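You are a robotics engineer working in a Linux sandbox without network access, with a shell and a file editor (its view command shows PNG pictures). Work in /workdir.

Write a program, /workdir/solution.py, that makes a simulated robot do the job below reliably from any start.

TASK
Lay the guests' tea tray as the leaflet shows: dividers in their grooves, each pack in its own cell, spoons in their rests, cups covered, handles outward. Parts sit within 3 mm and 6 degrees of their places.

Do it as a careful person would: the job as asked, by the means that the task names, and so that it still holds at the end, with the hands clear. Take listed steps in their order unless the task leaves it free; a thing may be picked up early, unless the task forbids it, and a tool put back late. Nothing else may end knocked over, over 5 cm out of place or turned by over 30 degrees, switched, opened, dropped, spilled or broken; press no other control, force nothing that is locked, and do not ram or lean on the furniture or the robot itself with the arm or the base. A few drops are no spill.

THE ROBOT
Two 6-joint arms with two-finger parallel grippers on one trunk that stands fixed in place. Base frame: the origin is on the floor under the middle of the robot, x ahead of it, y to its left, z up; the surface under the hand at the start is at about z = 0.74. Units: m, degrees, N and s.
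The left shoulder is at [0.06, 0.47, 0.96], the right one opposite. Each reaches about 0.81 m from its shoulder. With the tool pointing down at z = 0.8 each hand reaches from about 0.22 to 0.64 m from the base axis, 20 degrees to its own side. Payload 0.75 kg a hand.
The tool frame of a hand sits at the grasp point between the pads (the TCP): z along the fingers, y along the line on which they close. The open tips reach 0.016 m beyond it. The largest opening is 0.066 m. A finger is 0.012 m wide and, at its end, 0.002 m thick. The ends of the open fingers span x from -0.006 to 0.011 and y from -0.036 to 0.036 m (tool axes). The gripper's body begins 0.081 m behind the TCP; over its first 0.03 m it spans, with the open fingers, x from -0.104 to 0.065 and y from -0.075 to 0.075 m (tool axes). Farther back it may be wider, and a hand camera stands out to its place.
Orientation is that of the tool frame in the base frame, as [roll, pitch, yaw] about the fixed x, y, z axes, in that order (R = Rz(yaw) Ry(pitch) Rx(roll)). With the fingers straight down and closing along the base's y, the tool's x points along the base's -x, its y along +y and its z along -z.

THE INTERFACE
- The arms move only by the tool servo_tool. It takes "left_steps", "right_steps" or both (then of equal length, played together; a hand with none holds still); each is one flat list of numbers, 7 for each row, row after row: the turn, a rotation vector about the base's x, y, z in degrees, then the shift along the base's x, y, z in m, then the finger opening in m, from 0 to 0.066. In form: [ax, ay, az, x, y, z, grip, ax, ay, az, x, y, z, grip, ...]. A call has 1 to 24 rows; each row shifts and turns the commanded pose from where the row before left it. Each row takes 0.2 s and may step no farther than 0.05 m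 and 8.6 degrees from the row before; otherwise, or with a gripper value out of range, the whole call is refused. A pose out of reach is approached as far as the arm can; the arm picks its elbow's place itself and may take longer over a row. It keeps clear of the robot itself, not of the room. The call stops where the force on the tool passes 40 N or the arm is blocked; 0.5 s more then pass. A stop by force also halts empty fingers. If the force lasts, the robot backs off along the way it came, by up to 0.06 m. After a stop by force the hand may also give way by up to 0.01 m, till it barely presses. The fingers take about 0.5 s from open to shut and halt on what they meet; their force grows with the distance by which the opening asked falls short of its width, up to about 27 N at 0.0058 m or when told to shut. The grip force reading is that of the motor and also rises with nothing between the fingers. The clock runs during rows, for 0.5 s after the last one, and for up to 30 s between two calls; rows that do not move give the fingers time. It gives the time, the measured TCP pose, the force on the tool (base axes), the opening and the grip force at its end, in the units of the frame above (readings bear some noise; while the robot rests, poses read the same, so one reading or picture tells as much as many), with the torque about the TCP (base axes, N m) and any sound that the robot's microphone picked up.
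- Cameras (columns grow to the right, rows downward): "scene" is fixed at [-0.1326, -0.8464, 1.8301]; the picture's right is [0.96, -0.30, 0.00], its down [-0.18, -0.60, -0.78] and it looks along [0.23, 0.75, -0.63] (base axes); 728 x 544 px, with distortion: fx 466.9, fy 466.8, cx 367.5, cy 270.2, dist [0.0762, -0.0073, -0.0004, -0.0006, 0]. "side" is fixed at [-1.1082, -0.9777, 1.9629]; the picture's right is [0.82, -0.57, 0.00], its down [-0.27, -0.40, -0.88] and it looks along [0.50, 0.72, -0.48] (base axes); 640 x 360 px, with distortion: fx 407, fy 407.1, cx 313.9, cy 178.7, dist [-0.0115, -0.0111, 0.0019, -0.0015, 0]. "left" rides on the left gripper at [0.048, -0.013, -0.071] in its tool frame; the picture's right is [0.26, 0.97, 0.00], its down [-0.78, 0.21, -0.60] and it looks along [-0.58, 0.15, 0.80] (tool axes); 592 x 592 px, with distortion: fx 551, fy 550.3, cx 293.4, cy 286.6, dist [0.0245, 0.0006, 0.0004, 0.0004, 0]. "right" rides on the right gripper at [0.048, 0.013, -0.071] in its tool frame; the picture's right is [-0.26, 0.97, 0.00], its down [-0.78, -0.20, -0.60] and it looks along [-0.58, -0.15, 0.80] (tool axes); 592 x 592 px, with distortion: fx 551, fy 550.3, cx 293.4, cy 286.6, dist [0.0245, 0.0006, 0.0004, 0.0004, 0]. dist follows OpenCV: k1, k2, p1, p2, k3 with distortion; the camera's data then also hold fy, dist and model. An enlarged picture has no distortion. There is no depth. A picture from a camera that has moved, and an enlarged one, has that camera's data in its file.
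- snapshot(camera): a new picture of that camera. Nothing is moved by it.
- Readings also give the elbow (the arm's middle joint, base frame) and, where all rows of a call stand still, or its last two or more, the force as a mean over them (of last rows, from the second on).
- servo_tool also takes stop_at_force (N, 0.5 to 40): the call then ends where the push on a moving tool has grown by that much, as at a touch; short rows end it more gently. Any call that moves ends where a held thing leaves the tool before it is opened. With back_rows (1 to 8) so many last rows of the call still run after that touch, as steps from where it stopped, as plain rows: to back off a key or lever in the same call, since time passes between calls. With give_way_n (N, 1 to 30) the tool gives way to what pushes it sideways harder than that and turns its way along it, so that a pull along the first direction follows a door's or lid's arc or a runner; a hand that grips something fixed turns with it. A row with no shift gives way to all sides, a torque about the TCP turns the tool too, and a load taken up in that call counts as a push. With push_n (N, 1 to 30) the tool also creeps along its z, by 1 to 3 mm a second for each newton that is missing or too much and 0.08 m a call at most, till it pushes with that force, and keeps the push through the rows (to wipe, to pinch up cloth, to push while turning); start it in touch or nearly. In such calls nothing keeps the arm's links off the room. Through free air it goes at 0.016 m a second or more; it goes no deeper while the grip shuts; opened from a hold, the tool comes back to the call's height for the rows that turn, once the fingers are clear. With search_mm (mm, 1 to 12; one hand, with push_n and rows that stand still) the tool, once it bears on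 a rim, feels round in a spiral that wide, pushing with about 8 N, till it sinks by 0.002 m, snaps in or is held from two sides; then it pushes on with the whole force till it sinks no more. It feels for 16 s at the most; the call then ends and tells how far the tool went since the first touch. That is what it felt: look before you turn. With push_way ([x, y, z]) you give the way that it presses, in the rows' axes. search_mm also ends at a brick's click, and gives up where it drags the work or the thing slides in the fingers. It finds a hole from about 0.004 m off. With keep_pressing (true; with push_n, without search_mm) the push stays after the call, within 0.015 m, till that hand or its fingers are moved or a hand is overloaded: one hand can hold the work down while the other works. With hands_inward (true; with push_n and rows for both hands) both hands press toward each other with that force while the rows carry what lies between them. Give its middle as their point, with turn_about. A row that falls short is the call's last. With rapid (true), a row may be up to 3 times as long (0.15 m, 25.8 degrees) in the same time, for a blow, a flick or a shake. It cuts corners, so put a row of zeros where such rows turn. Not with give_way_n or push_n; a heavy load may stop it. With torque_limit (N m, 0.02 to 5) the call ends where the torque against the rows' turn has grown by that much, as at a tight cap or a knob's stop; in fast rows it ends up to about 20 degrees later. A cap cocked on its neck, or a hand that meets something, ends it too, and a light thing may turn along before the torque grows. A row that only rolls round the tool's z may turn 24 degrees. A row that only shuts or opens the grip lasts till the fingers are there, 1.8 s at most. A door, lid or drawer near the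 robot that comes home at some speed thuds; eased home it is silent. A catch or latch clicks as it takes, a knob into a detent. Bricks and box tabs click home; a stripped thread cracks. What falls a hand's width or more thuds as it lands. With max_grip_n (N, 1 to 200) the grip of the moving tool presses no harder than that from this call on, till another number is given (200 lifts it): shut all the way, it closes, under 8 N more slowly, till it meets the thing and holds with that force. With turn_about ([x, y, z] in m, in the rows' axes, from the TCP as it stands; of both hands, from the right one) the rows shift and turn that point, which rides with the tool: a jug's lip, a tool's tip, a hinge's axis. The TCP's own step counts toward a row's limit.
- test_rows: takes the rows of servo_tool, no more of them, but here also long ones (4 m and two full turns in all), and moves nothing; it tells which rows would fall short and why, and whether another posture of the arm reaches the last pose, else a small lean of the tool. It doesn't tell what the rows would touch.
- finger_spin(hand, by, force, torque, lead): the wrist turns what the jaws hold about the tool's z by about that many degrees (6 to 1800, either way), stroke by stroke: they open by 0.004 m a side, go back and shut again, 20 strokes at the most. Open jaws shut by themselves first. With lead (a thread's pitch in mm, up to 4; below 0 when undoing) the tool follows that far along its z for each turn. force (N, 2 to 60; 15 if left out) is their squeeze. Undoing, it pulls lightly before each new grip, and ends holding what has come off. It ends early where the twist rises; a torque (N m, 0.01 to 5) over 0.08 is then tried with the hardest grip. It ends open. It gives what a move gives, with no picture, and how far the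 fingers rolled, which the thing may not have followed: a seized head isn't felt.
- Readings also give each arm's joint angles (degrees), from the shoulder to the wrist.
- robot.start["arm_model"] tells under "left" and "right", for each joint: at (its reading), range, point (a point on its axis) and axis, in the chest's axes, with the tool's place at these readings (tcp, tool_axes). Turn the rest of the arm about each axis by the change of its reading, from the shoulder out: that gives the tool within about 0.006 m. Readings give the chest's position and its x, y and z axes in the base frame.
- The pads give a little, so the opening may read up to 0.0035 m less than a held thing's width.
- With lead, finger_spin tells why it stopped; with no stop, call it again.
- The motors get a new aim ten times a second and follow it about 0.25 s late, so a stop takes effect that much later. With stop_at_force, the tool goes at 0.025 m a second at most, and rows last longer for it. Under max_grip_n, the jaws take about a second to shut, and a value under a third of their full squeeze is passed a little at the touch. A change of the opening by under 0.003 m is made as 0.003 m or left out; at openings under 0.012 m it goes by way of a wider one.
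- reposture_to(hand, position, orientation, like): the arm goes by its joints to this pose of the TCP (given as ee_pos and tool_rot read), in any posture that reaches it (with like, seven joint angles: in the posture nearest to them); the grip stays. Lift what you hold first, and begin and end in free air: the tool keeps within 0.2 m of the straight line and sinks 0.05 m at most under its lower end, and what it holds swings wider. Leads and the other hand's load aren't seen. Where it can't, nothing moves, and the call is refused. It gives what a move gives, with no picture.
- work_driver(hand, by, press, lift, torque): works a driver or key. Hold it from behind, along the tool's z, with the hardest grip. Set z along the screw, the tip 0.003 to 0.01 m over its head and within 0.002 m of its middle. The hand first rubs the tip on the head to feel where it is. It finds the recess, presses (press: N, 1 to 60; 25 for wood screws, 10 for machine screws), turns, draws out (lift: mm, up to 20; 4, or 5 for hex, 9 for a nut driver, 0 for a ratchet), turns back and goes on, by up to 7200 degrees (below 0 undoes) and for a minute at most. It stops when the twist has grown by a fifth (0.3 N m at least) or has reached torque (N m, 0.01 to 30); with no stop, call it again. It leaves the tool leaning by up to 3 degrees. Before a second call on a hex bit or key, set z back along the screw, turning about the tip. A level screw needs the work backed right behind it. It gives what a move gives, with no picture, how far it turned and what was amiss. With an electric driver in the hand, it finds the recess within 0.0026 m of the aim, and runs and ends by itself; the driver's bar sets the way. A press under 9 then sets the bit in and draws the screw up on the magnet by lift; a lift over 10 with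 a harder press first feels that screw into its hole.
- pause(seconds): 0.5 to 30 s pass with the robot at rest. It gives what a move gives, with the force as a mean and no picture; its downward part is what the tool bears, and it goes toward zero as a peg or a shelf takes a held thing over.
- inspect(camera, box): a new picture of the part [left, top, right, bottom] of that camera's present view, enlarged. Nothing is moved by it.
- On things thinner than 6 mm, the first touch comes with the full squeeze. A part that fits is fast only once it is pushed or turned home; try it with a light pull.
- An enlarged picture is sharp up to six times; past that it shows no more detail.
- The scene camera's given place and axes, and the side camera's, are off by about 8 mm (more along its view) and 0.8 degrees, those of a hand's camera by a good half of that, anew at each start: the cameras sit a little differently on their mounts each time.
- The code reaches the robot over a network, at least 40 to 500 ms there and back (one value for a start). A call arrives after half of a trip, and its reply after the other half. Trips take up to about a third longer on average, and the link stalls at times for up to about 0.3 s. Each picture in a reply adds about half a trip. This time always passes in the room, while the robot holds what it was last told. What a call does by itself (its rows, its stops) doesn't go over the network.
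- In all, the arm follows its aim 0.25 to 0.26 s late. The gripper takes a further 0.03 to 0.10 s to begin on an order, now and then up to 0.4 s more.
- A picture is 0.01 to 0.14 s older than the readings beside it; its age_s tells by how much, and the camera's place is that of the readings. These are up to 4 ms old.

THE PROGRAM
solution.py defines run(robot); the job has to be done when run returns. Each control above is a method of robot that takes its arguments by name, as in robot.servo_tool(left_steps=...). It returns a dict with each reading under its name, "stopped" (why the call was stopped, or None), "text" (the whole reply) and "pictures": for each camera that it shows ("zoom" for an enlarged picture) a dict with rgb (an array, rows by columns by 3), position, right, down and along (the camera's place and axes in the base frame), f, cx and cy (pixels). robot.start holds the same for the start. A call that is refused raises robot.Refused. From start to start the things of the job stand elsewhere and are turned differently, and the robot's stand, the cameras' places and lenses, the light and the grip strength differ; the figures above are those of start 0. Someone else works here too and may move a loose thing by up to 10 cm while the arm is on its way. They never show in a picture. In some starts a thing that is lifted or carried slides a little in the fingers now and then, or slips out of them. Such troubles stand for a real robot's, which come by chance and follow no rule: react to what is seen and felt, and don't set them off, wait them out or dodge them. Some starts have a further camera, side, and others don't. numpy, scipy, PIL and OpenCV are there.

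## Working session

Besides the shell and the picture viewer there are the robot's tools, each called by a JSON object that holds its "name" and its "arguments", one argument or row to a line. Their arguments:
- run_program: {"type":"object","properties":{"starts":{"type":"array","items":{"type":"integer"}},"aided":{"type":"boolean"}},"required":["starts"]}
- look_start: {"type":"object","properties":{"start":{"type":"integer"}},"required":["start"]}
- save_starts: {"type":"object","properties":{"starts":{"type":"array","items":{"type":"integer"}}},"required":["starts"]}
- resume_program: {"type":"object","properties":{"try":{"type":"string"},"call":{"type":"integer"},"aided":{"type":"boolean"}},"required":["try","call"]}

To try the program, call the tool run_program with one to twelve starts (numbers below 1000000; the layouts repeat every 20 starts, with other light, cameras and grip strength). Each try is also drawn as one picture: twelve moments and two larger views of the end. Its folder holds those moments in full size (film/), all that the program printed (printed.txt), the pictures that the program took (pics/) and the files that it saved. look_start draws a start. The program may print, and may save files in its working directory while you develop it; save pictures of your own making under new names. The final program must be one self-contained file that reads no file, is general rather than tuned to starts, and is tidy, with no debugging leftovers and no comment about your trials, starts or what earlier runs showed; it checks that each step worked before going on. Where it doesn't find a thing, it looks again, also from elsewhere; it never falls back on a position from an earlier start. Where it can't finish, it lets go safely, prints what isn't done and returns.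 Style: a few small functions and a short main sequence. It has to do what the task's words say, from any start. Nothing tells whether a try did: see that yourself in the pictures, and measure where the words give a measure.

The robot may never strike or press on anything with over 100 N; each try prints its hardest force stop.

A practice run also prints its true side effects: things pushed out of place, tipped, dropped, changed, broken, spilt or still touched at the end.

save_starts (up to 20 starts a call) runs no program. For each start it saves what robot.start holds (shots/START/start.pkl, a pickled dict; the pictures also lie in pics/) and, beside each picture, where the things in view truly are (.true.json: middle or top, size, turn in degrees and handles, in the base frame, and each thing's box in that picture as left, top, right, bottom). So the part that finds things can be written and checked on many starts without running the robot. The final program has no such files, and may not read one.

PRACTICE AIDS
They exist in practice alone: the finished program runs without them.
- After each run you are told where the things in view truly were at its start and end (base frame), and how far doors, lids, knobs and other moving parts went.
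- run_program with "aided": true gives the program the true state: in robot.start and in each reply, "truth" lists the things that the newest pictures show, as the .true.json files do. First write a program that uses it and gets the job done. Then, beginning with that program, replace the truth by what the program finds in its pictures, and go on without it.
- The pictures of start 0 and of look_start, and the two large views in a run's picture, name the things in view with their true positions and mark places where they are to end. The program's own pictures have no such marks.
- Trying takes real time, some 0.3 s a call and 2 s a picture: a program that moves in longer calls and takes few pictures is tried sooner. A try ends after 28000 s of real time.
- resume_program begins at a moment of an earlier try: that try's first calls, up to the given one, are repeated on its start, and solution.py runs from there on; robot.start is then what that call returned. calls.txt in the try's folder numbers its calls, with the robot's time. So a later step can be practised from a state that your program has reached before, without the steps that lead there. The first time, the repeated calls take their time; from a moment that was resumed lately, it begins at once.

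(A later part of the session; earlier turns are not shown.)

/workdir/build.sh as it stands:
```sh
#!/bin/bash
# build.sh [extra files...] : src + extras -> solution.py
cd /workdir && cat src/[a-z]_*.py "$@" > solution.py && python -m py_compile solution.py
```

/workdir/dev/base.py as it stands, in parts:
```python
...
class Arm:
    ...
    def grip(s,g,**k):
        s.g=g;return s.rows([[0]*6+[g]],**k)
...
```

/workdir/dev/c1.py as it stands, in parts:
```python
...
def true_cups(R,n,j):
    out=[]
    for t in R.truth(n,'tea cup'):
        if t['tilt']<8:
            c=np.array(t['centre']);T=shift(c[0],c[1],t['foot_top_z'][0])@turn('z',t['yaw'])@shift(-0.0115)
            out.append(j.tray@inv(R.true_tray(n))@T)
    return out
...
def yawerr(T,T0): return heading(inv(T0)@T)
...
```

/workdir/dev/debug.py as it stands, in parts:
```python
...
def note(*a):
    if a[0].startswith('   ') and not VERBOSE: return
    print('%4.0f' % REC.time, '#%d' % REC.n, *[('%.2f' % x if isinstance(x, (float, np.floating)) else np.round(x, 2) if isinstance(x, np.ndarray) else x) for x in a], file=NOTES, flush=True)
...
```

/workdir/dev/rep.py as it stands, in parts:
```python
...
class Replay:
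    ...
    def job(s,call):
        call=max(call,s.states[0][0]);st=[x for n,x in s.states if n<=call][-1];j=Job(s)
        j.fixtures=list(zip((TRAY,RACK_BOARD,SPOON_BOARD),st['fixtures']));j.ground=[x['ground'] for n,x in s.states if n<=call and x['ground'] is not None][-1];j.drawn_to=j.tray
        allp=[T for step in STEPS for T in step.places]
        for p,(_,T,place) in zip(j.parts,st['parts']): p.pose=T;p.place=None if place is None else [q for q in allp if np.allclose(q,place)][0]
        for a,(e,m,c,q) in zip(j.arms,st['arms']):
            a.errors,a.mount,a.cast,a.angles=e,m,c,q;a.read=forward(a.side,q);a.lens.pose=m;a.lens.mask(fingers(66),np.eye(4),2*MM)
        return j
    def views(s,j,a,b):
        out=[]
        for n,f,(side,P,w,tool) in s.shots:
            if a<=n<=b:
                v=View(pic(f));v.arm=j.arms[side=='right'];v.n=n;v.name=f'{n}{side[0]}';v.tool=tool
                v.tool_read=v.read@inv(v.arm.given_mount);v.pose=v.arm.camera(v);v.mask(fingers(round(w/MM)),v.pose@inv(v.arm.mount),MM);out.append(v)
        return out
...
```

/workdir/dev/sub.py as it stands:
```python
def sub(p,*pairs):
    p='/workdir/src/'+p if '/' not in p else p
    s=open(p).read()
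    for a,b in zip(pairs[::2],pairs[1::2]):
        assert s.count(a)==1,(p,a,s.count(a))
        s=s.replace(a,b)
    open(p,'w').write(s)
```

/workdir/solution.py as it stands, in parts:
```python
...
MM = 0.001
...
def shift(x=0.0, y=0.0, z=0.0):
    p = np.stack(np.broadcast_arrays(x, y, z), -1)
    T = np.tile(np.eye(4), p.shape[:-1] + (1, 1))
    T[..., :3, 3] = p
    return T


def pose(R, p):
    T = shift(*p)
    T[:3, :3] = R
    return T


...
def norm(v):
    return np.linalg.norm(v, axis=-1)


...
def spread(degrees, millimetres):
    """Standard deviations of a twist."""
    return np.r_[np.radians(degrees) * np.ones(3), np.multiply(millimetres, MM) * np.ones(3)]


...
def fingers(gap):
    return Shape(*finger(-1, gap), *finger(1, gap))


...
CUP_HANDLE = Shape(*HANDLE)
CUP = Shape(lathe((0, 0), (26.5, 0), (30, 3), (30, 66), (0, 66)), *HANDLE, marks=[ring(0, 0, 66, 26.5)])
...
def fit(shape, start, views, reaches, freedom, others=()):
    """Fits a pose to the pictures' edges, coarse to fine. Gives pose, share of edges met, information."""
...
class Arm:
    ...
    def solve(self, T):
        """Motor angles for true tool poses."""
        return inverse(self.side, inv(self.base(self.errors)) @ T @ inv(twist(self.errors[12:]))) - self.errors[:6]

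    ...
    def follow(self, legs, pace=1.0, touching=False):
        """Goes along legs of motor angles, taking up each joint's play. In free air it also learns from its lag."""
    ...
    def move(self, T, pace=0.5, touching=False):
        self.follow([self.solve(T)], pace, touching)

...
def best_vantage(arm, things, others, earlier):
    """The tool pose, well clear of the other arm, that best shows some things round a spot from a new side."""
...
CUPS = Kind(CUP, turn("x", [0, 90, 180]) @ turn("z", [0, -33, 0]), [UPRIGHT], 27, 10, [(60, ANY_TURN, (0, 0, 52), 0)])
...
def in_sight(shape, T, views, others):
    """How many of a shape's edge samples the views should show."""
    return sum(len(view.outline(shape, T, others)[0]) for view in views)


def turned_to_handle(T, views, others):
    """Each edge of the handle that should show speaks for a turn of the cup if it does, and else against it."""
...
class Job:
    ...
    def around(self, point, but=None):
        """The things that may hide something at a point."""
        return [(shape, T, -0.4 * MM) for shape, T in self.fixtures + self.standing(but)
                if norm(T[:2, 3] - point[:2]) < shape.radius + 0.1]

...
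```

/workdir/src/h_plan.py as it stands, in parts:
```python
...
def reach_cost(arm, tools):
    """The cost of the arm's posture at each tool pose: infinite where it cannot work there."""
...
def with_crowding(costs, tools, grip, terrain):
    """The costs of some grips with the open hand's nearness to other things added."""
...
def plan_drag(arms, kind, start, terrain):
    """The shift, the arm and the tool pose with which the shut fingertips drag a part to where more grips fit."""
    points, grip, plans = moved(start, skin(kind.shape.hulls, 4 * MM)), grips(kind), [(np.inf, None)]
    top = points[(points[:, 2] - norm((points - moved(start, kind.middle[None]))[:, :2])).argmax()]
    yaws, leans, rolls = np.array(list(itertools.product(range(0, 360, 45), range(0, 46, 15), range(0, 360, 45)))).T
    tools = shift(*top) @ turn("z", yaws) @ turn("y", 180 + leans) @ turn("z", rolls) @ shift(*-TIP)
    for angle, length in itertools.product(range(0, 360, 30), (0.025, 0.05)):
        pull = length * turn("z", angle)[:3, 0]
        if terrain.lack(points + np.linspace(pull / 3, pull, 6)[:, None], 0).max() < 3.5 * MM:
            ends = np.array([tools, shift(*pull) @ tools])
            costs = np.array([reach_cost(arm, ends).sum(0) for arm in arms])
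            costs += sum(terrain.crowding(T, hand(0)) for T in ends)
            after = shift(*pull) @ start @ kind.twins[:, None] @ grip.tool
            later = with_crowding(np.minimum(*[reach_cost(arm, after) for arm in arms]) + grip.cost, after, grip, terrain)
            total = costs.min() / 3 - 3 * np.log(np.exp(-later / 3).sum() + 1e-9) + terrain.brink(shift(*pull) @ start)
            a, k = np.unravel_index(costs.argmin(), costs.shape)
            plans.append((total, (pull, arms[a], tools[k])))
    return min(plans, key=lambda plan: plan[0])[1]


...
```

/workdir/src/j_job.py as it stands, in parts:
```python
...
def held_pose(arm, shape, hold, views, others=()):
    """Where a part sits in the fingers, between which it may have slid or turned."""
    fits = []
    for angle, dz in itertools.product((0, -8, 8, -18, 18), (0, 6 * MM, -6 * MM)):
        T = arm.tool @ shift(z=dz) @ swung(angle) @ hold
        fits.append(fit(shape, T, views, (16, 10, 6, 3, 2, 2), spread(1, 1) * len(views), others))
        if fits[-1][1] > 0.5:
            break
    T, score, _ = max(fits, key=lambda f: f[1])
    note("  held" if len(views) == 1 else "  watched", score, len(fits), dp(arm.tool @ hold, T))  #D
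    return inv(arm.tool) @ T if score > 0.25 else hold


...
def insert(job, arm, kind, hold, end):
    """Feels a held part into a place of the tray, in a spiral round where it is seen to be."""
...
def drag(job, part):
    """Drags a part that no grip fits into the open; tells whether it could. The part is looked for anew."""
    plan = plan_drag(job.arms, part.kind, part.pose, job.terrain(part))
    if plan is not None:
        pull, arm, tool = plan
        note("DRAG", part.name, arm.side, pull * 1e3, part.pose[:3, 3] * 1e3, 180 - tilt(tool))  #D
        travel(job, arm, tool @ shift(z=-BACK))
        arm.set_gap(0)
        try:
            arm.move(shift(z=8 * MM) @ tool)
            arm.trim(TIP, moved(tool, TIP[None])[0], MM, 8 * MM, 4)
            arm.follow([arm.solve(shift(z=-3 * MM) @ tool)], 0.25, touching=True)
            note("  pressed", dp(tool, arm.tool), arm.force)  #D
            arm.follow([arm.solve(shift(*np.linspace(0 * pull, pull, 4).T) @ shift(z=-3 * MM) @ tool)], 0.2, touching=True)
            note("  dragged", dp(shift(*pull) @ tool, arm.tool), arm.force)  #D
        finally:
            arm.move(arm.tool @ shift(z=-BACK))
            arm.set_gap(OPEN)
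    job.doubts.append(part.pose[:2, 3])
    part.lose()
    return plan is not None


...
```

```bash
cd /workdir && cat > tmp/ed.py <<'EOF'
import sys; sys.path.insert(0,'dev')
from sub import sub
sub('src/j_job.py','''    """Where a part sits in the fingers, between which it may have slid or turned."""
    fits = []
''','''    """Where a part sits in the fingers. It may have slid or turned there, but the pictures have to show it clearly."""
    fits = []
''','''        fits.append(fit(shape, T, views, (16, 10, 6, 3, 2, 2), spread(1, 1) * len(views), others))
        if fits[-1][1] > 0.5:
            break
    T, score, _ = max(fits, key=lambda f: f[1])
''','''        T, score, _ = fit(shape, T, views, (16, 10, 6, 3, 2, 2), spread(1, 1) * len(views), others)
        fits.append((score - (abs(angle) + abs(dz) / MM) / 180, score, T))
        if fits[-1][0] > 0.5:
            break
    _, score, T = max(fits, key=lambda f: f[0])
''','''            arm.follow([arm.solve(shift(z=-3 * MM) @ tool)], 0.25, touching=True)
            note("  pressed", dp(tool, arm.tool), arm.force)  #D
            arm.follow([arm.solve(shift(*np.linspace(0 * pull, pull, 4).T) @ shift(z=-3 * MM) @ tool)], 0.2, touching=True)
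''','''            way = shift(*np.linspace(0 * pull, pull, 4).T) @ shift(z=-3 * MM) @ tool
            arm.move(way[0], 0.25, touching=True)
            note("  pressed", dp(tool, arm.tool), arm.force)  #D
            arm.follow([arm.solve(way)], 0.2, touching=True)
''')
sub('src/h_plan.py','''            later = with_crowding(np.minimum(*[reach_cost(arm, after) for arm in arms]) + grip.cost, after, grip, terrain)
''','''            later = np.minimum(*[reach_cost(arm, after) for arm in arms]) + grip.cost
            later = with_crowding(later, after, grip, terrain)
''')
EOF
python tmp/ed.py; ./final.sh; awk 'length>120{print FILENAME": "FNR": "$0}' solution.py
cat > dev/c4.py <<'EOF'
"""tell_handle offline: review views only, and the vantage it would choose"""
from c1 import *
for run,a,b in (('035_start62',883,893),('035_start78',986,996),('033_start40',825,835),('034_start58',752,762),('032_start23',516,526)):
    R=Replay(run);j=R.job(b);vs=R.views(j,a,b);TC=true_cups(R,b,j)
    for p in j.parts:
        if p.kind is CUPS and p.pose is not None and p.place is not None:
            T0=min(TC,key=lambda T:norm((T-p.pose)[:3,3]));o=j.around(p.pose[:3,3],p);t=time.time();T=turned_to_handle(p.pose,vs,o);t=time.time()-t
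            hid=[*o,(CUP,p.pose,-2*MM)];arm=vs[0].arm;V=best_vantage(arm,[(CUP_HANDLE,p.pose,0)],hid,[]);v=copy.copy(arm.lens);v.pose=V@arm.mount
            print(run,len(vs),'believed %.1f found %.1f'%(yawerr(p.pose,T0),yawerr(T,T0)),'samples',in_sight(CUP_HANDLE,T,vs,[*o,(CUP,T,-2*MM)]),'vantage',in_sight(CUP_HANDLE,p.pose,[v],hid),'at truth',in_sight(CUP_HANDLE,T0,[v],[*o,(CUP,T0,-2*MM)]),'dist %.2f'%norm((v.pose-T)[:3,3]),'%.1fs'%t)
EOF
cd dev && OMP_NUM_THREADS=1 python c4.py
```

```text
035_start62 5 believed -6.0 found 0.3 samples 35 vantage 27 at truth 27 dist 0.39 0.8s
035_start62 5 believed 7.9 found 0.2 samples 76 vantage 19 at truth 12 dist 0.38 0.9s
035_start78 5 believed 0.4 found 0.5 samples 86 vantage 27 at truth 26 dist 0.38 0.8s
035_start78 5 believed -39.0 found 0.1 samples 32 vantage 27 at truth 28 dist 0.38 0.9s
033_start40 5 believed -2.0 found 39.6 samples 13 vantage 23 at truth 23 dist 0.47 0.7s
033_start40 5 believed 0.8 found 0.3 samples 57 vantage 28 at truth 28 dist 0.37 1.0s
034_start58 5 believed -1.0 found -31.0 samples 15 vantage 27 at truth 27 dist 0.33 0.9s
034_start58 5 believed 0.6 found 0.1 samples 83 vantage 27 at truth 26 dist 0.38 0.8s
```

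```bash
cd /workdir && rm -rf tmp/src_036 && cp -r src tmp/src_036 && ./build.sh dev/debug.py && cat dev/sum.py && df -h /workdir | tail -1
```

```text
"""sum.py RUN [-v]: one line per start of a dev run, judged on the last truth"""
import sys,glob,pickle,re,numpy as np
def load(d):
    out=[]
    with open(d+'/log.pkl','rb') as f:
        while True:
            try: c=pickle.load(f)
            except Exception: return out
            if c[0]!='keep': out.append(c)
GOAL=[('divider',x,76,44,0) for x in(-114,-76,-38)]+[(n,x,76,53,0) for n,x in(('green',-133),('breakfast',-95),('coffee pack',-57),('sugar',-19))]+[('bottle',110,68,81,None),('milk',0,-18,24,None),('milk',0,-78,24,None),('spoon',-50,-45.5,33,0),('spoon',50,-45.5,33,0),('tea cup',-119.2,-40,43,180),('tea cup',119.2,-40,43,0),('cover',-108,-40,84,None),('cover',108,-40,84,None)]
for d in sorted(glob.glob(f'/workdir/runs/{sys.argv[1]}_start*'),key=lambda d:int(d.split('start')[1])):
    C=load(d);notes=open(d+'/notes.txt').read();tr=C[-1][2].get('truth',[]);line=''
    tray=[t for c in C for t in c[2].get('truth',[]) if t['name']=='tea tray']
    if tray:
        t=tray[-1];a=np.radians(t['yaw']);R=np.array([[np.cos(a),np.sin(a),0],[-np.sin(a),np.cos(a),0],[0,0,1]]);o=np.r_[t['centre'][:2],.74];worst=0
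        for n,x,y,z,yaw in GOAL:
            c=[(R@(np.array(u['centre'])-o)*1e3-(x,y,z),u) for k in [k for k in C if 'truth' in k[2]][-6:] for u in k[2]['truth'] if n in u['name']]
            if not c: line+=f' {n}:unseen';continue
            e,u=min(c,key=lambda c:np.linalg.norm(c[0]));dy=0 if yaw is None else (u['yaw']-t['yaw']-yaw+90)%180-90
            ti=u.get('tilt',0);ti=min(ti,180-ti) if n=='divider' else ti
            if '-v' in sys.argv or np.linalg.norm(e)>2.6 or abs(dy)>4.5 or ti>4: line+=f' {n}:{e.round(1)} y{dy:.0f} t{ti}'
            else: worst=max(worst,np.linalg.norm(e))
        line+=f' worst {worst:.1f}'
    T=[c[2]['time_s'] for c in C if 'time_s' in c[2]][-1]
    print(d.split('/')[-1],f'{T:.0f}s {len(C)}c carries {notes.count("CARRY")} slips {sum("left the tool" in str(c[2].get("stopped")) for c in C)} trouble {len(re.findall("TROUBLE (?!in put)",notes))} reviews {notes.count("REVIEW")} short {notes.count("SHORT")}',line,'|',open(d+'/printed.txt').read().replace('\n',';') if glob.glob(d+'/printed.txt') else '')
/dev/vda        252G  9.0G   73G  12% /
```

{"name": "run_program", "arguments": {
  "starts": [106,110,111,113,115,117,119,103,107,109],
  "aided": true
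}}

```text
start 106: the program ran to its end; ended at 1288 s after 745 calls; force stops 0; side effects: none; picture: runs/036_start106/film.png
truly, at the start (base frame, m): tea tray middle [0.378, 0.139, 0.765], turned -90.0 degrees; divider middle [0.422, 0.533, 0.772], turned -93.0 degrees; divider middle [0.418, 0.458, 0.772], turned -93.0 degrees; divider middle [0.414, 0.383, 0.772], turned -93.0 degrees; green tea pack middle [0.551, 0.417, 0.781], turned -9.0 degrees; breakfast tea pack middle [0.529, 0.547, 0.781], turned -93.0 degrees; coffee pack middle [0.574, 0.34, 0.779], turned 108.0 degrees; sugar pack middle [0.525, 0.483, 0.781], turned -93.0 degrees; tea cup middle [0.565, -0.121, 0.781], turned -99.0 degrees; cup cover middle [0.43, -0.287, 0.762], turned 82.0 degrees; milk portion middle [0.31, 0.561, 0.762], turned 111.0 degrees; coffee spoon middle [0.345, -0.098, 0.761], turned -97.0 degrees; tea cup middle [0.527, -0.26, 0.781], turned 4.0 degrees; cup cover middle [0.317, -0.305, 0.762], turned 40.0 degrees; milk portion middle [0.295, 0.407, 0.762], turned -5.0 degrees; coffee spoon middle [0.339, -0.153, 0.761], turned -97.0 degrees
truly, at the end (base frame, m): tea tray middle [0.378, 0.139, 0.765], turned -90.0 degrees; divider middle [0.454, 0.214, 0.784], turned 89.0 degrees; divider middle [0.454, 0.252, 0.784], turned -91.0 degrees; divider middle [0.454, 0.176, 0.784], turned -91.0 degrees; green tea pack middle [0.454, 0.271, 0.793], turned -91.0 degrees; breakfast tea pack middle [0.454, 0.233, 0.793], turned 89.0 degrees; coffee pack middle [0.454, 0.194, 0.793], turned 89.0 degrees; sugar pack middle [0.453, 0.158, 0.793], turned -91.0 degrees; tea cup middle [0.336, 0.019, 0.783], turned -92.0 degrees; cup cover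 middle [0.338, 0.247, 0.824], turned 143.0 degrees; milk portion middle [0.361, 0.14, 0.764], turned 8.0 degrees; coffee spoon middle [0.333, 0.188, 0.773], turned -90.0 degrees; tea cup middle [0.339, 0.259, 0.783], turned 89.0 degrees; cup cover middle [0.335, 0.03, 0.824], turned 114.0 degrees; milk portion middle [0.299, 0.14, 0.764], turned -111.0 degrees; coffee spoon middle [0.331, 0.09, 0.773], turned -90.0 degrees
cpu 147 s, 261 MB

start 110: the program ran to its end; ended at 1336 s after 691 calls; force stops 0; side effects: none; picture: runs/036_start110/film.png
truly, at the start (base frame, m): tea tray middle [0.479, -0.02, 0.765], turned -90.0 degrees; divider middle [0.453, 0.381, 0.772], turned -87.0 degrees; divider middle [0.458, 0.307, 0.772], turned -87.0 degrees; divider middle [0.462, 0.232, 0.772], turned -87.0 degrees; green tea pack middle [0.658, 0.273, 0.756], turned 166.0 degrees; breakfast tea pack middle [0.557, 0.408, 0.781], turned -87.0 degrees; coffee pack middle [0.572, 0.199, 0.781], turned -75.0 degrees; sugar pack middle [0.561, 0.345, 0.781], turned -87.0 degrees; tea cup middle [0.624, -0.254, 0.778], turned 84.0 degrees; cup cover middle [0.452, -0.382, 0.762], turned -6.0 degrees; milk portion middle [0.315, 0.311, 0.762], turned -64.0 degrees; coffee spoon middle [0.384, -0.255, 0.761], turned -90.0 degrees; tea cup middle [0.562, -0.394, 0.781], turned -25.0 degrees; cup cover middle [0.324, -0.454, 0.762], turned 175.0 degrees; milk portion middle [0.378, 0.291, 0.762], turned 95.0 degrees; coffee spoon middle [0.384, -0.31, 0.761], turned -90.0 degrees
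truly, at the end (base frame, m): tea tray middle [0.383, -0.016, 0.765], turned -94.0 degrees; divider middle [0.468, 0.091, 0.784], turned -95.0 degrees; divider middle [0.465, 0.054, 0.784], turned -94.0 degrees; divider middle [0.462, 0.015, 0.784], turned -94.0 degrees; green tea pack middle [0.469, 0.109, 0.793], turned -95.0 degrees; breakfast tea pack middle [0.465, 0.073, 0.793], turned -95.0 degrees; sugar pack middle [0.461, -0.004, 0.793], turned -95.0 degrees; tea cup middle [0.334, -0.131, 0.783], turned -92.0 degrees; cup cover middle [0.351, 0.094, 0.824], turned -42.0 degrees; milk portion middle [0.306, -0.011, 0.764], turned -158.0 degrees; coffee spoon middle [0.342, 0.038, 0.773], turned -94.0 degrees; tea cup middle [0.352, 0.107, 0.783], turned 85.0 degrees; cup cover middle [0.335, -0.12, 0.824], turned -139.0 degrees; milk portion middle [0.366, -0.017, 0.764], turned 28.0 degrees; coffee spoon middle [0.332, -0.063, 0.773], turned -95.0 degrees; sealed water bottle middle [0.442, -0.131, 0.821], turned -65.0 degrees
cpu 138 s, 278 MB

start 111: the program ran to its end; ended at 1148 s after 716 calls; force stops 0; side effects: none; picture: runs/036_start111/film.png
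truly, at the start (base frame, m): tea tray middle [0.516, -0.024, 0.765], turned -89.0 degrees; divider middle [0.509, 0.38, 0.772], turned -90.0 degrees; divider middle [0.509, 0.305, 0.772], turned -90.0 degrees; divider middle [0.509, 0.23, 0.772], turned -90.0 degrees; green tea pack middle [0.614, 0.273, 0.781], turned -90.0 degrees; breakfast tea pack middle [0.649, 0.441, 0.778], turned -3.0 degrees; coffee pack middle [0.642, 0.203, 0.781], turned -110.0 degrees; sugar pack middle [0.614, 0.337, 0.781], turned -90.0 degrees; tea cup middle [0.674, -0.262, 0.779], turned -139.0 degrees; cup cover middle [0.538, -0.417, 0.762], turned -86.0 degrees; milk portion middle [0.346, 0.342, 0.758], turned -179.0 degrees; coffee spoon middle [0.437, -0.263, 0.761], turned -86.0 degrees; tea cup middle [0.62, -0.442, 0.781], turned 95.0 degrees; cup cover middle [0.452, -0.451, 0.762], turned -88.0 degrees; milk portion middle [0.415, 0.336, 0.762], turned -127.0 degrees; coffee spoon middle [0.441, -0.318, 0.761], turned -86.0 degrees
truly, at the end (base frame, m): tea tray middle [0.424, -0.001, 0.765], turned -85.0 degrees; divider middle [0.491, 0.118, 0.784], turned -85.0 degrees; divider middle [0.494, 0.081, 0.784], turned -85.0 degrees; divider middle [0.497, 0.043, 0.784], turned -85.0 degrees; green tea pack middle [0.49, 0.136, 0.793], turned -85.0 degrees; breakfast tea pack middle [0.493, 0.099, 0.793], turned -85.0 degrees; coffee pack middle [0.495, 0.062, 0.793], turned -86.0 degrees; sugar pack middle [0.5, 0.023, 0.793], turned -85.0 degrees; tea cup middle [0.395, -0.123, 0.783], turned -84.0 degrees; cup cover middle [0.375, 0.1, 0.824], turned 25.0 degrees; milk portion middle [0.346, -0.008, 0.764], turned 18.0 degrees; coffee spoon middle [0.375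, 0.046, 0.773], turned -85.0 degrees; tea cup middle [0.374, 0.114, 0.783], turned 95.0 degrees; cup cover middle [0.393, -0.112, 0.824], turned -37.0 degrees; milk portion middle [0.408, -0.004, 0.764], turned 178.0 degrees; coffee spoon middle [0.382, -0.055, 0.773], turned -86.0 degrees
cpu 131 s, 251 MB

start 113: the program ran to its end; ended at 1207 s after 662 calls; force stops 0; side effects: none; picture: runs/036_start113/film.png
truly, at the start (base frame, m): tea tray middle [0.481, 0.082, 0.765], turned -87.0 degrees; divider middle [0.459, 0.48, 0.772], turned -90.0 degrees; divider middle [0.459, 0.405, 0.772], turned -90.0 degrees; divider middle [0.459, 0.33, 0.772], turned -90.0 degrees; green tea pack middle [0.598, 0.378, 0.781], turned -70.0 degrees; breakfast tea pack middle [0.664, 0.49, 0.756], turned 178.0 degrees; coffee pack middle [0.564, 0.309, 0.781], turned -90.0 degrees; sugar pack middle [0.556, 0.461, 0.781], turned -171.0 degrees; tea cup middle [0.604, -0.229, 0.781], turned -132.0 degrees; cup cover middle [0.44, -0.313, 0.762], turned 60.0 degrees; milk portion middle [0.297, 0.309, 0.758], turned 87.0 degrees; coffee spoon middle [0.402, -0.157, 0.761], turned -92.0 degrees; tea cup middle [0.623, -0.328, 0.781], turned 0.0 degrees; cup cover middle [0.336, -0.371, 0.761], turned -53.0 degrees; milk portion middle [0.345, 0.403, 0.762], turned -35.0 degrees; coffee spoon middle [0.4, -0.212, 0.761], turned -92.0 degrees
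truly, at the end (base frame, m): tea tray middle [0.376, 0.058, 0.765], turned -83.0 degrees; divider middle [0.437, 0.181, 0.784], turned 98.0 degrees; divider middle [0.442, 0.143, 0.784], turned -82.0 degrees; divider middle [0.447, 0.105, 0.784], turned -82.0 degrees; green tea pack middle [0.433, 0.2, 0.793], turned -83.0 degrees; breakfast tea pack middle [0.438, 0.162, 0.793], turned -82.0 degrees; coffee pack middle [0.444, 0.124, 0.793], turned -82.0 degrees; sugar pack middle [0.449, 0.086, 0.793], turned 97.0 degrees; tea cup middle [0.353, -0.066, 0.783], turned -81.0 degrees; cup cover middle [0.352, -0.053, 0.824], turned 116.0 degrees; milk portion middle [0.299, 0.047, 0.764], turned -9.0 degrees; coffee spoon middle [0.325, 0.102, 0.773], turned -83.0 degrees; tea cup middle [0.322, 0.172, 0.783], turned 97.0 degrees; cup cover middle [0.324, 0.16, 0.824], turned 119.0 degrees; milk portion middle [0.359, 0.055, 0.764], turned -101.0 degrees; coffee spoon middle [0.338, 0.004, 0.773], turned -82.0 degrees
cpu 124 s, 259 MB

start 115: the program ran to its end; ended at 1307 s after 742 calls; force stops 0; side effects: none; picture: runs/036_start115/film.png
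truly, at the start (base frame, m): tea tray middle [0.481, 0.082, 0.765], turned -97.0 degrees; divider middle [0.459, 0.48, 0.772], turned -90.0 degrees; divider middle [0.459, 0.405, 0.772], turned -90.0 degrees; divider middle [0.459, 0.33, 0.772], turned -90.0 degrees; green tea pack middle [0.564, 0.373, 0.781], turned -90.0 degrees; breakfast tea pack middle [0.62, 0.522, 0.779], turned -45.0 degrees; coffee pack middle [0.564, 0.309, 0.781], turned -90.0 degrees; sugar pack middle [0.575, 0.443, 0.781], turned 56.0 degrees; tea cup middle [0.591, -0.25, 0.781], turned 33.0 degrees; cup cover middle [0.466, -0.309, 0.762], turned 0.0 degrees; milk portion middle [0.354, 0.484, 0.762], turned -136.0 degrees; coffee spoon middle [0.382, -0.159, 0.761], turned -95.0 degrees; tea cup middle [0.611, -0.366, 0.777], turned 33.0 degrees; cup cover middle [0.375, -0.336, 0.762], turned 0.0 degrees; milk portion middle [0.296, 0.382, 0.758], turned -3.0 degrees; coffee spoon middle [0.378, -0.214, 0.761], turned -95.0 degrees
truly, at the end (base frame, m): tea tray middle [0.391, 0.058, 0.765], turned -93.0 degrees; divider middle [0.473, 0.168, 0.784], turned -93.0 degrees; divider middle [0.471, 0.13, 0.784], turned -93.0 degrees; divider middle [0.468, 0.093, 0.784], turned -93.0 degrees; green tea pack middle [0.474, 0.186, 0.793], turned -93.0 degrees; breakfast tea pack middle [0.472, 0.148, 0.793], turned -93.0 degrees; coffee pack middle [0.469, 0.111, 0.793], turned -93.0 degrees; sugar pack middle [0.468, 0.073, 0.793], turned -95.0 degrees; tea cup middle [0.344, -0.06, 0.783], turned -94.0 degrees; cup cover middle [0.354, 0.167, 0.824], turned 148.0 degrees; milk portion middle [0.372, 0.058, 0.764], turned 114.0 degrees; coffee spoon middle [0.349, 0.111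, 0.773], turned -93.0 degrees; tea cup middle [0.357, 0.18, 0.783], turned 86.0 degrees; cup cover middle [0.345, -0.049, 0.824], turned 41.0 degrees; milk portion middle [0.312, 0.061, 0.764], turned -97.0 degrees; coffee spoon middle [0.342, 0.01, 0.773], turned -93.0 degrees
cpu 135 s, 251 MB

start 117: the program ran to its end; ended at 1215 s after 741 calls; force stops 0; side effects: none; picture: runs/036_start117/film.png
truly, at the start (base frame, m): tea tray middle [0.454, 0.024, 0.765], turned -89.0 degrees; divider middle [0.471, 0.438, 0.772], turned -90.0 degrees; divider middle [0.471, 0.363, 0.772], turned -90.0 degrees; divider middle [0.471, 0.288, 0.772], turned -90.0 degrees; green tea pack middle [0.576, 0.331, 0.781], turned -90.0 degrees; breakfast tea pack middle [0.576, 0.459, 0.781], turned -90.0 degrees; coffee pack middle [0.576, 0.267, 0.781], turned -90.0 degrees; sugar pack middle [0.576, 0.395, 0.781], turned -90.0 degrees; tea cup middle [0.583, -0.298, 0.781], turned 31.0 degrees; cup cover middle [0.469, -0.382, 0.762], turned -93.0 degrees; milk portion middle [0.368, 0.432, 0.762], turned 98.0 degrees; coffee spoon middle [0.389, -0.217, 0.761], turned -93.0 degrees; tea cup middle [0.564, -0.43, 0.781], turned -145.0 degrees; cup cover middle [0.325, -0.341, 0.762], turned -72.0 degrees; milk portion middle [0.344, 0.355, 0.762], turned 149.0 degrees; coffee spoon middle [0.385, -0.272, 0.761], turned -93.0 degrees
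truly, at the end (base frame, m): tea tray middle [0.407, 0.005, 0.765], turned -91.0 degrees; divider middle [0.484, 0.08, 0.784], turned -91.0 degrees; divider middle [0.484, 0.041, 0.784], turned -91.0 degrees; green tea pack middle [0.483, 0.138, 0.793], turned -91.0 degrees; breakfast tea pack middle [0.483, 0.1, 0.793], turned -91.0 degrees; coffee pack middle [0.483, 0.06, 0.793], turned -90.0 degrees; sugar pack middle [0.484, 0.022, 0.793], turned -91.0 degrees; tea cup middle [0.367, 0.124, 0.783], turned 92.0 degrees; cup cover middle [0.367, 0.112, 0.824], turned 26.0 degrees; milk portion middle [0.389, 0.004, 0.764], turned 22.0 degrees; coffee spoon middle [0.363, 0.057, 0.773], turned -91.0 degrees; tea cup middle [0.366, -0.114, 0.783], turned -90.0 degrees; cup cover middle [0.365, -0.102, 0.824], turned -58.0 degrees; milk portion middle [0.329, 0.006, 0.764], turned 58.0 degrees; coffee spoon middle [0.36, -0.045, 0.773], turned -92.0 degrees; sealed water bottle middle [0.473, -0.107, 0.821], turned -80.0 degrees
cpu 133 s, 248 MB

start 119: the program ran to its end; ended at 1277 s after 739 calls; force stops 0; side effects: none; picture: runs/036_start119/film.png
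truly, at the start (base frame, m): tea tray middle [0.465, 0.086, 0.765], turned -87.0 degrees; divider middle [0.502, 0.476, 0.772], turned -90.0 degrees; divider middle [0.502, 0.401, 0.772], turned -90.0 degrees; divider middle [0.501, 0.326, 0.772], turned -90.0 degrees; green tea pack middle [0.606, 0.369, 0.781], turned -90.0 degrees; breakfast tea pack middle [0.503, 0.542, 0.777], turned 179.0 degrees; coffee pack middle [0.606, 0.305, 0.781], turned -90.0 degrees; sugar pack middle [0.607, 0.433, 0.781], turned -90.0 degrees; tea cup middle [0.628, -0.173, 0.781], turned -86.0 degrees; cup cover middle [0.5, -0.336, 0.762], turned 147.0 degrees; milk portion middle [0.359, 0.489, 0.762], turned 89.0 degrees; coffee spoon middle [0.442, -0.168, 0.761], turned -86.0 degrees; tea cup middle [0.655, -0.296, 0.781], turned 53.0 degrees; cup cover middle [0.393, -0.299, 0.762], turned 52.0 degrees; milk portion middle [0.419, 0.304, 0.762], turned 83.0 degrees; coffee spoon middle [0.446, -0.223, 0.761], turned -86.0 degrees
truly, at the end (base frame, m): tea tray middle [0.446, 0.044, 0.765], turned -87.0 degrees; divider middle [0.515, 0.163, 0.784], turned 93.0 degrees; divider middle [0.518, 0.124, 0.784], turned -87.0 degrees; divider middle [0.52, 0.087, 0.784], turned -87.0 degrees; green tea pack middle [0.515, 0.181, 0.793], turned -86.0 degrees; breakfast tea pack middle [0.517, 0.142, 0.793], turned 93.0 degrees; coffee pack middle [0.518, 0.106, 0.793], turned -87.0 degrees; sugar pack middle [0.521, 0.068, 0.793], turned -87.0 degrees; tea cup middle [0.413, -0.077, 0.783], turned -88.0 degrees; cup cover middle [0.399, 0.151, 0.824], turned 105.0 degrees; milk portion middle [0.369, 0.039, 0.764], turned -28.0 degrees; coffee spoon middle [0.397, 0.091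, 0.773], turned -86.0 degrees; tea cup middle [0.399, 0.162, 0.783], turned 94.0 degrees; cup cover middle [0.413, -0.066, 0.824], turned 71.0 degrees; milk portion middle [0.429, 0.042, 0.764], turned 25.0 degrees; coffee spoon middle [0.403, -0.009, 0.773], turned -88.0 degrees
cpu 125 s, 251 MB

start 103: the program ran to its end; ended at 1456 s after 865 calls; force stops 0; side effects: none; picture: runs/036_start103/film.png
truly, at the start (base frame, m): tea tray middle [0.488, 0.031, 0.765], turned 178.0 degrees; divider middle [0.455, 0.413, 0.772], turned -92.0 degrees; divider middle [0.452, 0.338, 0.772], turned -92.0 degrees; green tea pack middle [0.559, 0.378, 0.781], turned -92.0 degrees; breakfast tea pack middle [0.563, 0.506, 0.781], turned -92.0 degrees; coffee pack middle [0.572, 0.311, 0.781], turned 42.0 degrees; sugar pack middle [0.6, 0.44, 0.781], turned 36.0 degrees; tea cup middle [0.596, -0.164, 0.781], turned 28.0 degrees; cup cover middle [0.455, -0.305, 0.762], turned -90.0 degrees; milk portion middle [0.433, 0.262, 0.756], turned 173.0 degrees; coffee spoon middle [0.366, -0.145, 0.761], turned -90.0 degrees; tea cup middle [0.566, -0.302, 0.781], turned 49.0 degrees; cup cover middle [0.364, -0.286, 0.762], turned -24.0 degrees; milk portion middle [0.316, 0.36, 0.762], turned -59.0 degrees; coffee spoon middle [0.366, -0.2, 0.761], turned -90.0 degrees; sealed water bottle middle [0.471, -0.195, 0.819], turned -90.0 degrees
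truly, at the end (base frame, m): tea tray middle [0.432, 0.09, 0.765], turned 178.0 degrees; divider middle [0.468, 0.012, 0.784], turned -2.0 degrees; green tea pack middle [0.563, 0.009, 0.793], turned 178.0 degrees; breakfast tea pack middle [0.526, 0.01, 0.793], turned -2.0 degrees; coffee pack middle [0.488, 0.011, 0.793], turned -2.0 degrees; sugar pack middle [0.45, 0.012, 0.793], turned -2.0 degrees; tea cup middle [0.314, 0.132, 0.783], turned 177.0 degrees; cup cover middle [0.541, 0.127, 0.824], turned 28.0 degrees; milk portion middle [0.434, 0.168, 0.764], turned 119.0 degrees; coffee spoon middle [0.483, 0.133, 0.773], turned 179.0 degrees; tea cup middle [0.553, 0.126, 0.783], turned -3.0 degrees; cup cover middle [0.324, 0.13, 0.824], turned 78.0 degrees; milk portion middle [0.433, 0.107, 0.764], turned 2.0 degrees; coffee spoon middle [0.384, 0.137, 0.773], turned 179.0 degrees; sealed water bottle middle [0.32, 0.025, 0.821], turned -61.0 degrees; shower cap pack middle [0.399, 0.585, 0.749], turned -96.0 degrees
cpu 180 s, 280 MB

start 107: the program ran to its end; ended at 1420 s after 886 calls; force stops 0; side effects: none; picture: runs/036_start107/film.png
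truly, at the start (base frame, m): tea tray middle [0.466, -0.016, 0.765], turned -176.0 degrees; divider middle [0.495, 0.387, 0.772], turned -92.0 degrees; divider middle [0.492, 0.312, 0.772], turned -92.0 degrees; divider middle [0.49, 0.237, 0.772], turned -92.0 degrees; green tea pack middle [0.596, 0.276, 0.781], turned -92.0 degrees; breakfast tea pack middle [0.594, 0.407, 0.781], turned 173.0 degrees; coffee pack middle [0.593, 0.201, 0.781], turned -137.0 degrees; sugar pack middle [0.599, 0.34, 0.781], turned -92.0 degrees; tea cup middle [0.616, -0.279, 0.781], turned 42.0 degrees; cup cover middle [0.485, -0.42, 0.762], turned -90.0 degrees; milk portion middle [0.404, 0.397, 0.762], turned -177.0 degrees; coffee spoon middle [0.394, -0.26, 0.761], turned -90.0 degrees; tea cup middle [0.585, -0.421, 0.781], turned -103.0 degrees; cup cover middle [0.354, -0.462, 0.762], turned -137.0 degrees; milk portion middle [0.377, 0.206, 0.762], turned 100.0 degrees; coffee spoon middle [0.394, -0.315, 0.761], turned -90.0 degrees
truly, at the end (base frame, m): tea tray middle [0.392, 0.049, 0.765], turned -175.0 degrees; divider middle [0.474, -0.02, 0.784], turned -175.0 degrees; divider middle [0.513, -0.017, 0.784], turned -175.0 degrees; divider middle [0.437, -0.023, 0.784], turned -175.0 degrees; green tea pack middle [0.532, -0.015, 0.793], turned -175.0 degrees; breakfast tea pack middle [0.494, -0.017, 0.793], turned 5.0 degrees; coffee pack middle [0.456, -0.022, 0.793], turned -175.0 degrees; sugar pack middle [0.419, -0.026, 0.793], turned 5.0 degrees; tea cup middle [0.27, 0.078, 0.783], turned -175.0 degrees; cup cover middle [0.497, 0.099, 0.824], turned 50.0 degrees; milk portion middle [0.385, 0.127, 0.764], turned -127.0 degrees; coffee spoon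 middle [0.338, 0.088, 0.773], turned -174.0 degrees; tea cup middle [0.508, 0.099, 0.783], turned 4.0 degrees; cup cover middle [0.281, 0.078, 0.824], turned -27.0 degrees; milk portion middle [0.39, 0.066, 0.764], turned 149.0 degrees; coffee spoon middle [0.438, 0.098, 0.773], turned -176.0 degrees
cpu 155 s, 251 MB

start 109: the program ran to its end; ended at 1506 s after 748 calls; force stops 0; side effects: none; picture: runs/036_start109/film.png
truly, at the start (base frame, m): tea tray middle [0.521, 0.043, 0.765], turned 176.0 degrees; divider middle [0.509, 0.43, 0.772], turned -90.0 degrees; divider middle [0.509, 0.355, 0.772], turned -90.0 degrees; divider middle [0.509, 0.28, 0.772], turned -90.0 degrees; green tea pack middle [0.638, 0.324, 0.781], turned 75.0 degrees; breakfast tea pack middle [0.632, 0.464, 0.781], turned -55.0 degrees; coffee pack middle [0.642, 0.236, 0.781], turned 116.0 degrees; sugar pack middle [0.614, 0.387, 0.781], turned -90.0 degrees; tea cup middle [0.625, -0.223, 0.781], turned -85.0 degrees; cup cover middle [0.556, -0.411, 0.762], turned -50.0 degrees; milk portion middle [0.408, 0.469, 0.762], turned -15.0 degrees; coffee spoon middle [0.439, -0.22, 0.761], turned -85.0 degrees; tea cup middle [0.671, -0.327, 0.781], turned 33.0 degrees; cup cover middle [0.38, -0.356, 0.762], turned 1.0 degrees; milk portion middle [0.401, 0.353, 0.762], turned 134.0 degrees; coffee spoon middle [0.444, -0.275, 0.761], turned -85.0 degrees
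truly, at the end (base frame, m): tea tray middle [0.448, 0.091, 0.765], turned 177.0 degrees; divider middle [0.558, 0.01, 0.784], turned -3.0 degrees; divider middle [0.52, 0.011, 0.784], turned 177.0 degrees; divider middle [0.482, 0.014, 0.784], turned -3.0 degrees; green tea pack middle [0.578, 0.008, 0.793], turned -3.0 degrees; breakfast tea pack middle [0.538, 0.011, 0.793], turned -3.0 degrees; coffee pack middle [0.501, 0.012, 0.793], turned 177.0 degrees; sugar pack middle [0.464, 0.013, 0.793], turned -3.0 degrees; tea cup middle [0.57, 0.126, 0.783], turned 0.0 degrees; cup cover middle [0.558, 0.126, 0.824], turned 62.0 degrees; milk portion middle [0.451, 0.168, 0.764], turned 13.0 degrees; coffee spoon middle [0.401, 0.14, 0.773], turned 177.0 degrees; tea cup middle [0.331, 0.136, 0.783], turned 179.0 degrees; cup cover middle [0.341, 0.136, 0.824], turned 117.0 degrees; milk portion middle [0.449, 0.108, 0.764], turned 148.0 degrees; coffee spoon middle [0.501, 0.134, 0.773], turned 177.0 degrees
cpu 149 s, 251 MB
```

```bash
cd /workdir && python dev/sum.py 036 | cut -c1-260; grep -h " handle\|TROUBLE" runs/036_start*/notes.txt | cut -c1-150
```

```text
036_start103 1456s 866c carries 22 slips 0 trouble 2 reviews 10 short 0  cover:[ 1.3  3.8 -0. ] y0 t0 worst 2.2 | cpu 180 s, 280 MB;
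036_start106 1288s 746c carries 19 slips 0 trouble 1 reviews 8 short 0  bottle:unseen cover:[ 1. -3. -0.] y0 t0 worst 2.2 | cpu 147 s, 261 MB;
036_start107 1420s 887c carries 19 slips 0 trouble 0 reviews 9 short 0  bottle:unseen worst 2.0 | cpu 155 s, 251 MB;
036_start109 1505s 749c carries 23 slips 0 trouble 1 reviews 9 short 0  bottle:unseen worst 1.6 | cpu 149 s, 251 MB;
036_start110 1336s 692c carries 17 slips 0 trouble 0 reviews 10 short 0  bottle:unseen worst 2.5 | cpu 138 s, 278 MB;
036_start111 1148s 717c carries 17 slips 0 trouble 0 reviews 8 short 0  green:[2.3 1.7 0. ] y0 t0 bottle:unseen cover:[ 3.1 -0.  -0. ] y0 t0 worst 2.5 | cpu 131 s, 251 MB;
036_start113 1206s 663c carries 18 slips 0 trouble 1 reviews 9 short 0  bottle:unseen cover:[-0.8  2.7 -0. ] y0 t0 worst 2.3 | cpu 124 s, 259 MB;
036_start115 1306s 743c carries 18 slips 0 trouble 1 reviews 10 short 0  bottle:unseen cover:[ 1.1 -2.7 -0. ] y0 t0 worst 1.5 | cpu 135 s, 251 MB;
036_start117 1215s 742c carries 16 slips 0 trouble 0 reviews 8 short 0  green:[-1.3 -2.3  0. ] y0 t0 worst 2.5 | cpu 133 s, 248 MB;
036_start119 1276s 740c carries 16 slips 0 trouble 0 reviews 8 short 0  bottle:unseen worst 1.9 | cpu 125 s, 251 MB;
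 635 #386 TROUBLE ('milk',) it is not where it was
1158 #695 TROUBLE ('cup',) the grip missed
1204 #711  handle 162 mm[-0.1 -0.0 -0.0] deg[-0.0 -0.0 0.0]
1277 #752  handle 60 mm[-0.0 0.0 -0.0] deg[-0.0 0.0 -0.1]
1285 #755  handle 77 mm[-0.0 0.0 -0.0] deg[-0.0 0.0 -0.3]
1289 #757  handle 96 mm[-0.0 -0.0 0.0] deg[0.0 -0.0 -0.6]
1008 #581 TROUBLE ('cup',) it is not where it was
1043 #595  handle 173 mm[-0.0 -0.0 -0.0] deg[0.0 -0.0 0.1]
1111 #639  handle 55 mm[-0.0 0.0 0.0] deg[-0.0 -0.0 -0.0]
1120 #642  handle 71 mm[-0.0 0.0 0.0] deg[-0.0 -0.0 -0.1]
1124 #644  handle 82 mm[-0.0 0.0 0.0] deg[0.0 -0.0 0.1]
1212 #758  handle 82 mm[-0.0 -0.0 0.0] deg[-0.0 -0.0 -0.1]
1216 #760  handle 46 mm[-0.0 0.0 -0.0] deg[-0.0 -0.0 -4.1]
1220 #762  handle 58 mm[-0.0 0.0 -0.0] deg[-0.0 -0.0 -4.0]
1227 #764  handle 85 mm[-0.0 0.0 -0.0] deg[-0.0 -0.0 -4.1]
1295 #809  handle 62 mm[-0.0 0.0 -0.0] deg[-0.0 -0.0 0.2]
1299 #811  handle 89 mm[-0.0 0.0 -0.0] deg[-0.0 -0.0 -0.1]
1269 #640  handle 101 mm[-0.0 -0.0 -0.0] deg[-0.0 -0.0 0.5]
1273 #642  handle 35 mm[-0.0 0.0 -0.0] deg[-0.0 -0.0 0.2]
1280 #644  handle 45 mm[-0.0 0.0 -0.0] deg[-0.0 -0.0 0.3]
1286 #646  handle 55 mm[-0.0 0.0 -0.0] deg[-0.0 -0.0 0.3]
1331 #667 TROUBLE ('cover',) it is not where it was
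1191 #620  handle 112 mm[-0.0 -0.0 0.0] deg[0.0 -0.0 0.4]
1196 #622  handle 38 mm[-0.0 -0.0 -0.0] deg[-0.0 -0.0 -0.3]
1204 #624  handle 51 mm[-0.0 -0.0 -0.0] deg[-0.0 -0.0 -0.2]
1210 #626  handle 54 mm[-0.0 0.0 -0.0] deg[-0.0 -0.0 -0.0]
1015 #638  handle 112 mm[-0.0 0.0 -0.0] deg[-0.0 -0.0 0.1]
1020 #640  handle 48 mm[-0.0 0.0 -0.0] deg[-0.0 -0.0 -0.3]
1026 #642  handle 55 mm[-0.0 0.0 -0.0] deg[-0.0 -0.0 -0.3]
1032 #644  handle 74 mm[-0.1 0.0 -0.0] deg[-0.0 -0.0 -0.5]
1019 #565  handle 63 mm[-0.0 -0.0 0.0] deg[0.0 -0.0 -0.2]
1024 #567  handle 44 mm[-0.0 0.0 0.0] deg[0.0 -0.0 0.9]
1033 #570  handle 63 mm[-0.0 0.0 -0.0] deg[0.0 -0.0 1.0]
1104 #611 TROUBLE ('cover',) it is not where it was
 648 #363 TROUBLE ('milk',) it is not where it was
1088 #626  handle 47 mm[-0.0 -0.0 -0.0] deg[0.0 -0.0 6.5]
1097 #629  handle 64 mm[-0.0 -0.0 -0.0] deg[0.0 -0.0 6.2]
1101 #631  handle 66 mm[-0.0 -0.0 -0.0] deg[-0.0 -0.0 -0.1]
1167 #665  handle 40 mm[-0.0 0.0 -0.0] deg[-0.0 -0.0 0.1]
1172 #667  handle 54 mm[-0.0 0.0 -0.0] deg[-0.0 -0.0 0.1]
1178 #669  handle 67 mm[-0.0 0.0 -0.0] deg[-0.0 -0.0 0.1]
1182 #671  handle 74 mm[-0.0 0.0 -0.0] deg[0.0 -0.0 0.2]
1078 #666  handle 97 mm[-0.0 -0.0 0.0] deg[-0.0 -0.0 -0.0]
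1084 #668  handle 27 mm[-0.0 0.0 -0.0] deg[-0.0 -0.0 -0.3]
1089 #670  handle 33 mm[-0.0 0.0 -0.0] deg[0.0 -0.0 -0.7]
1096 #672  handle 53 mm[-0.0 0.0 -0.0] deg[-0.0 -0.0 -0.6]
1138 #662  handle 37 mm[-0.0 -0.0 -0.0] deg[0.0 -0.0 -0.3]
1146 #664  handle 65 mm[-0.0 -0.0 -0.0] deg[-0.0 -0.0 -0.4]
1150 #666  handle 62 mm[-0.0 0.0 -0.0] deg[-0.0 -0.0 -0.0]
```

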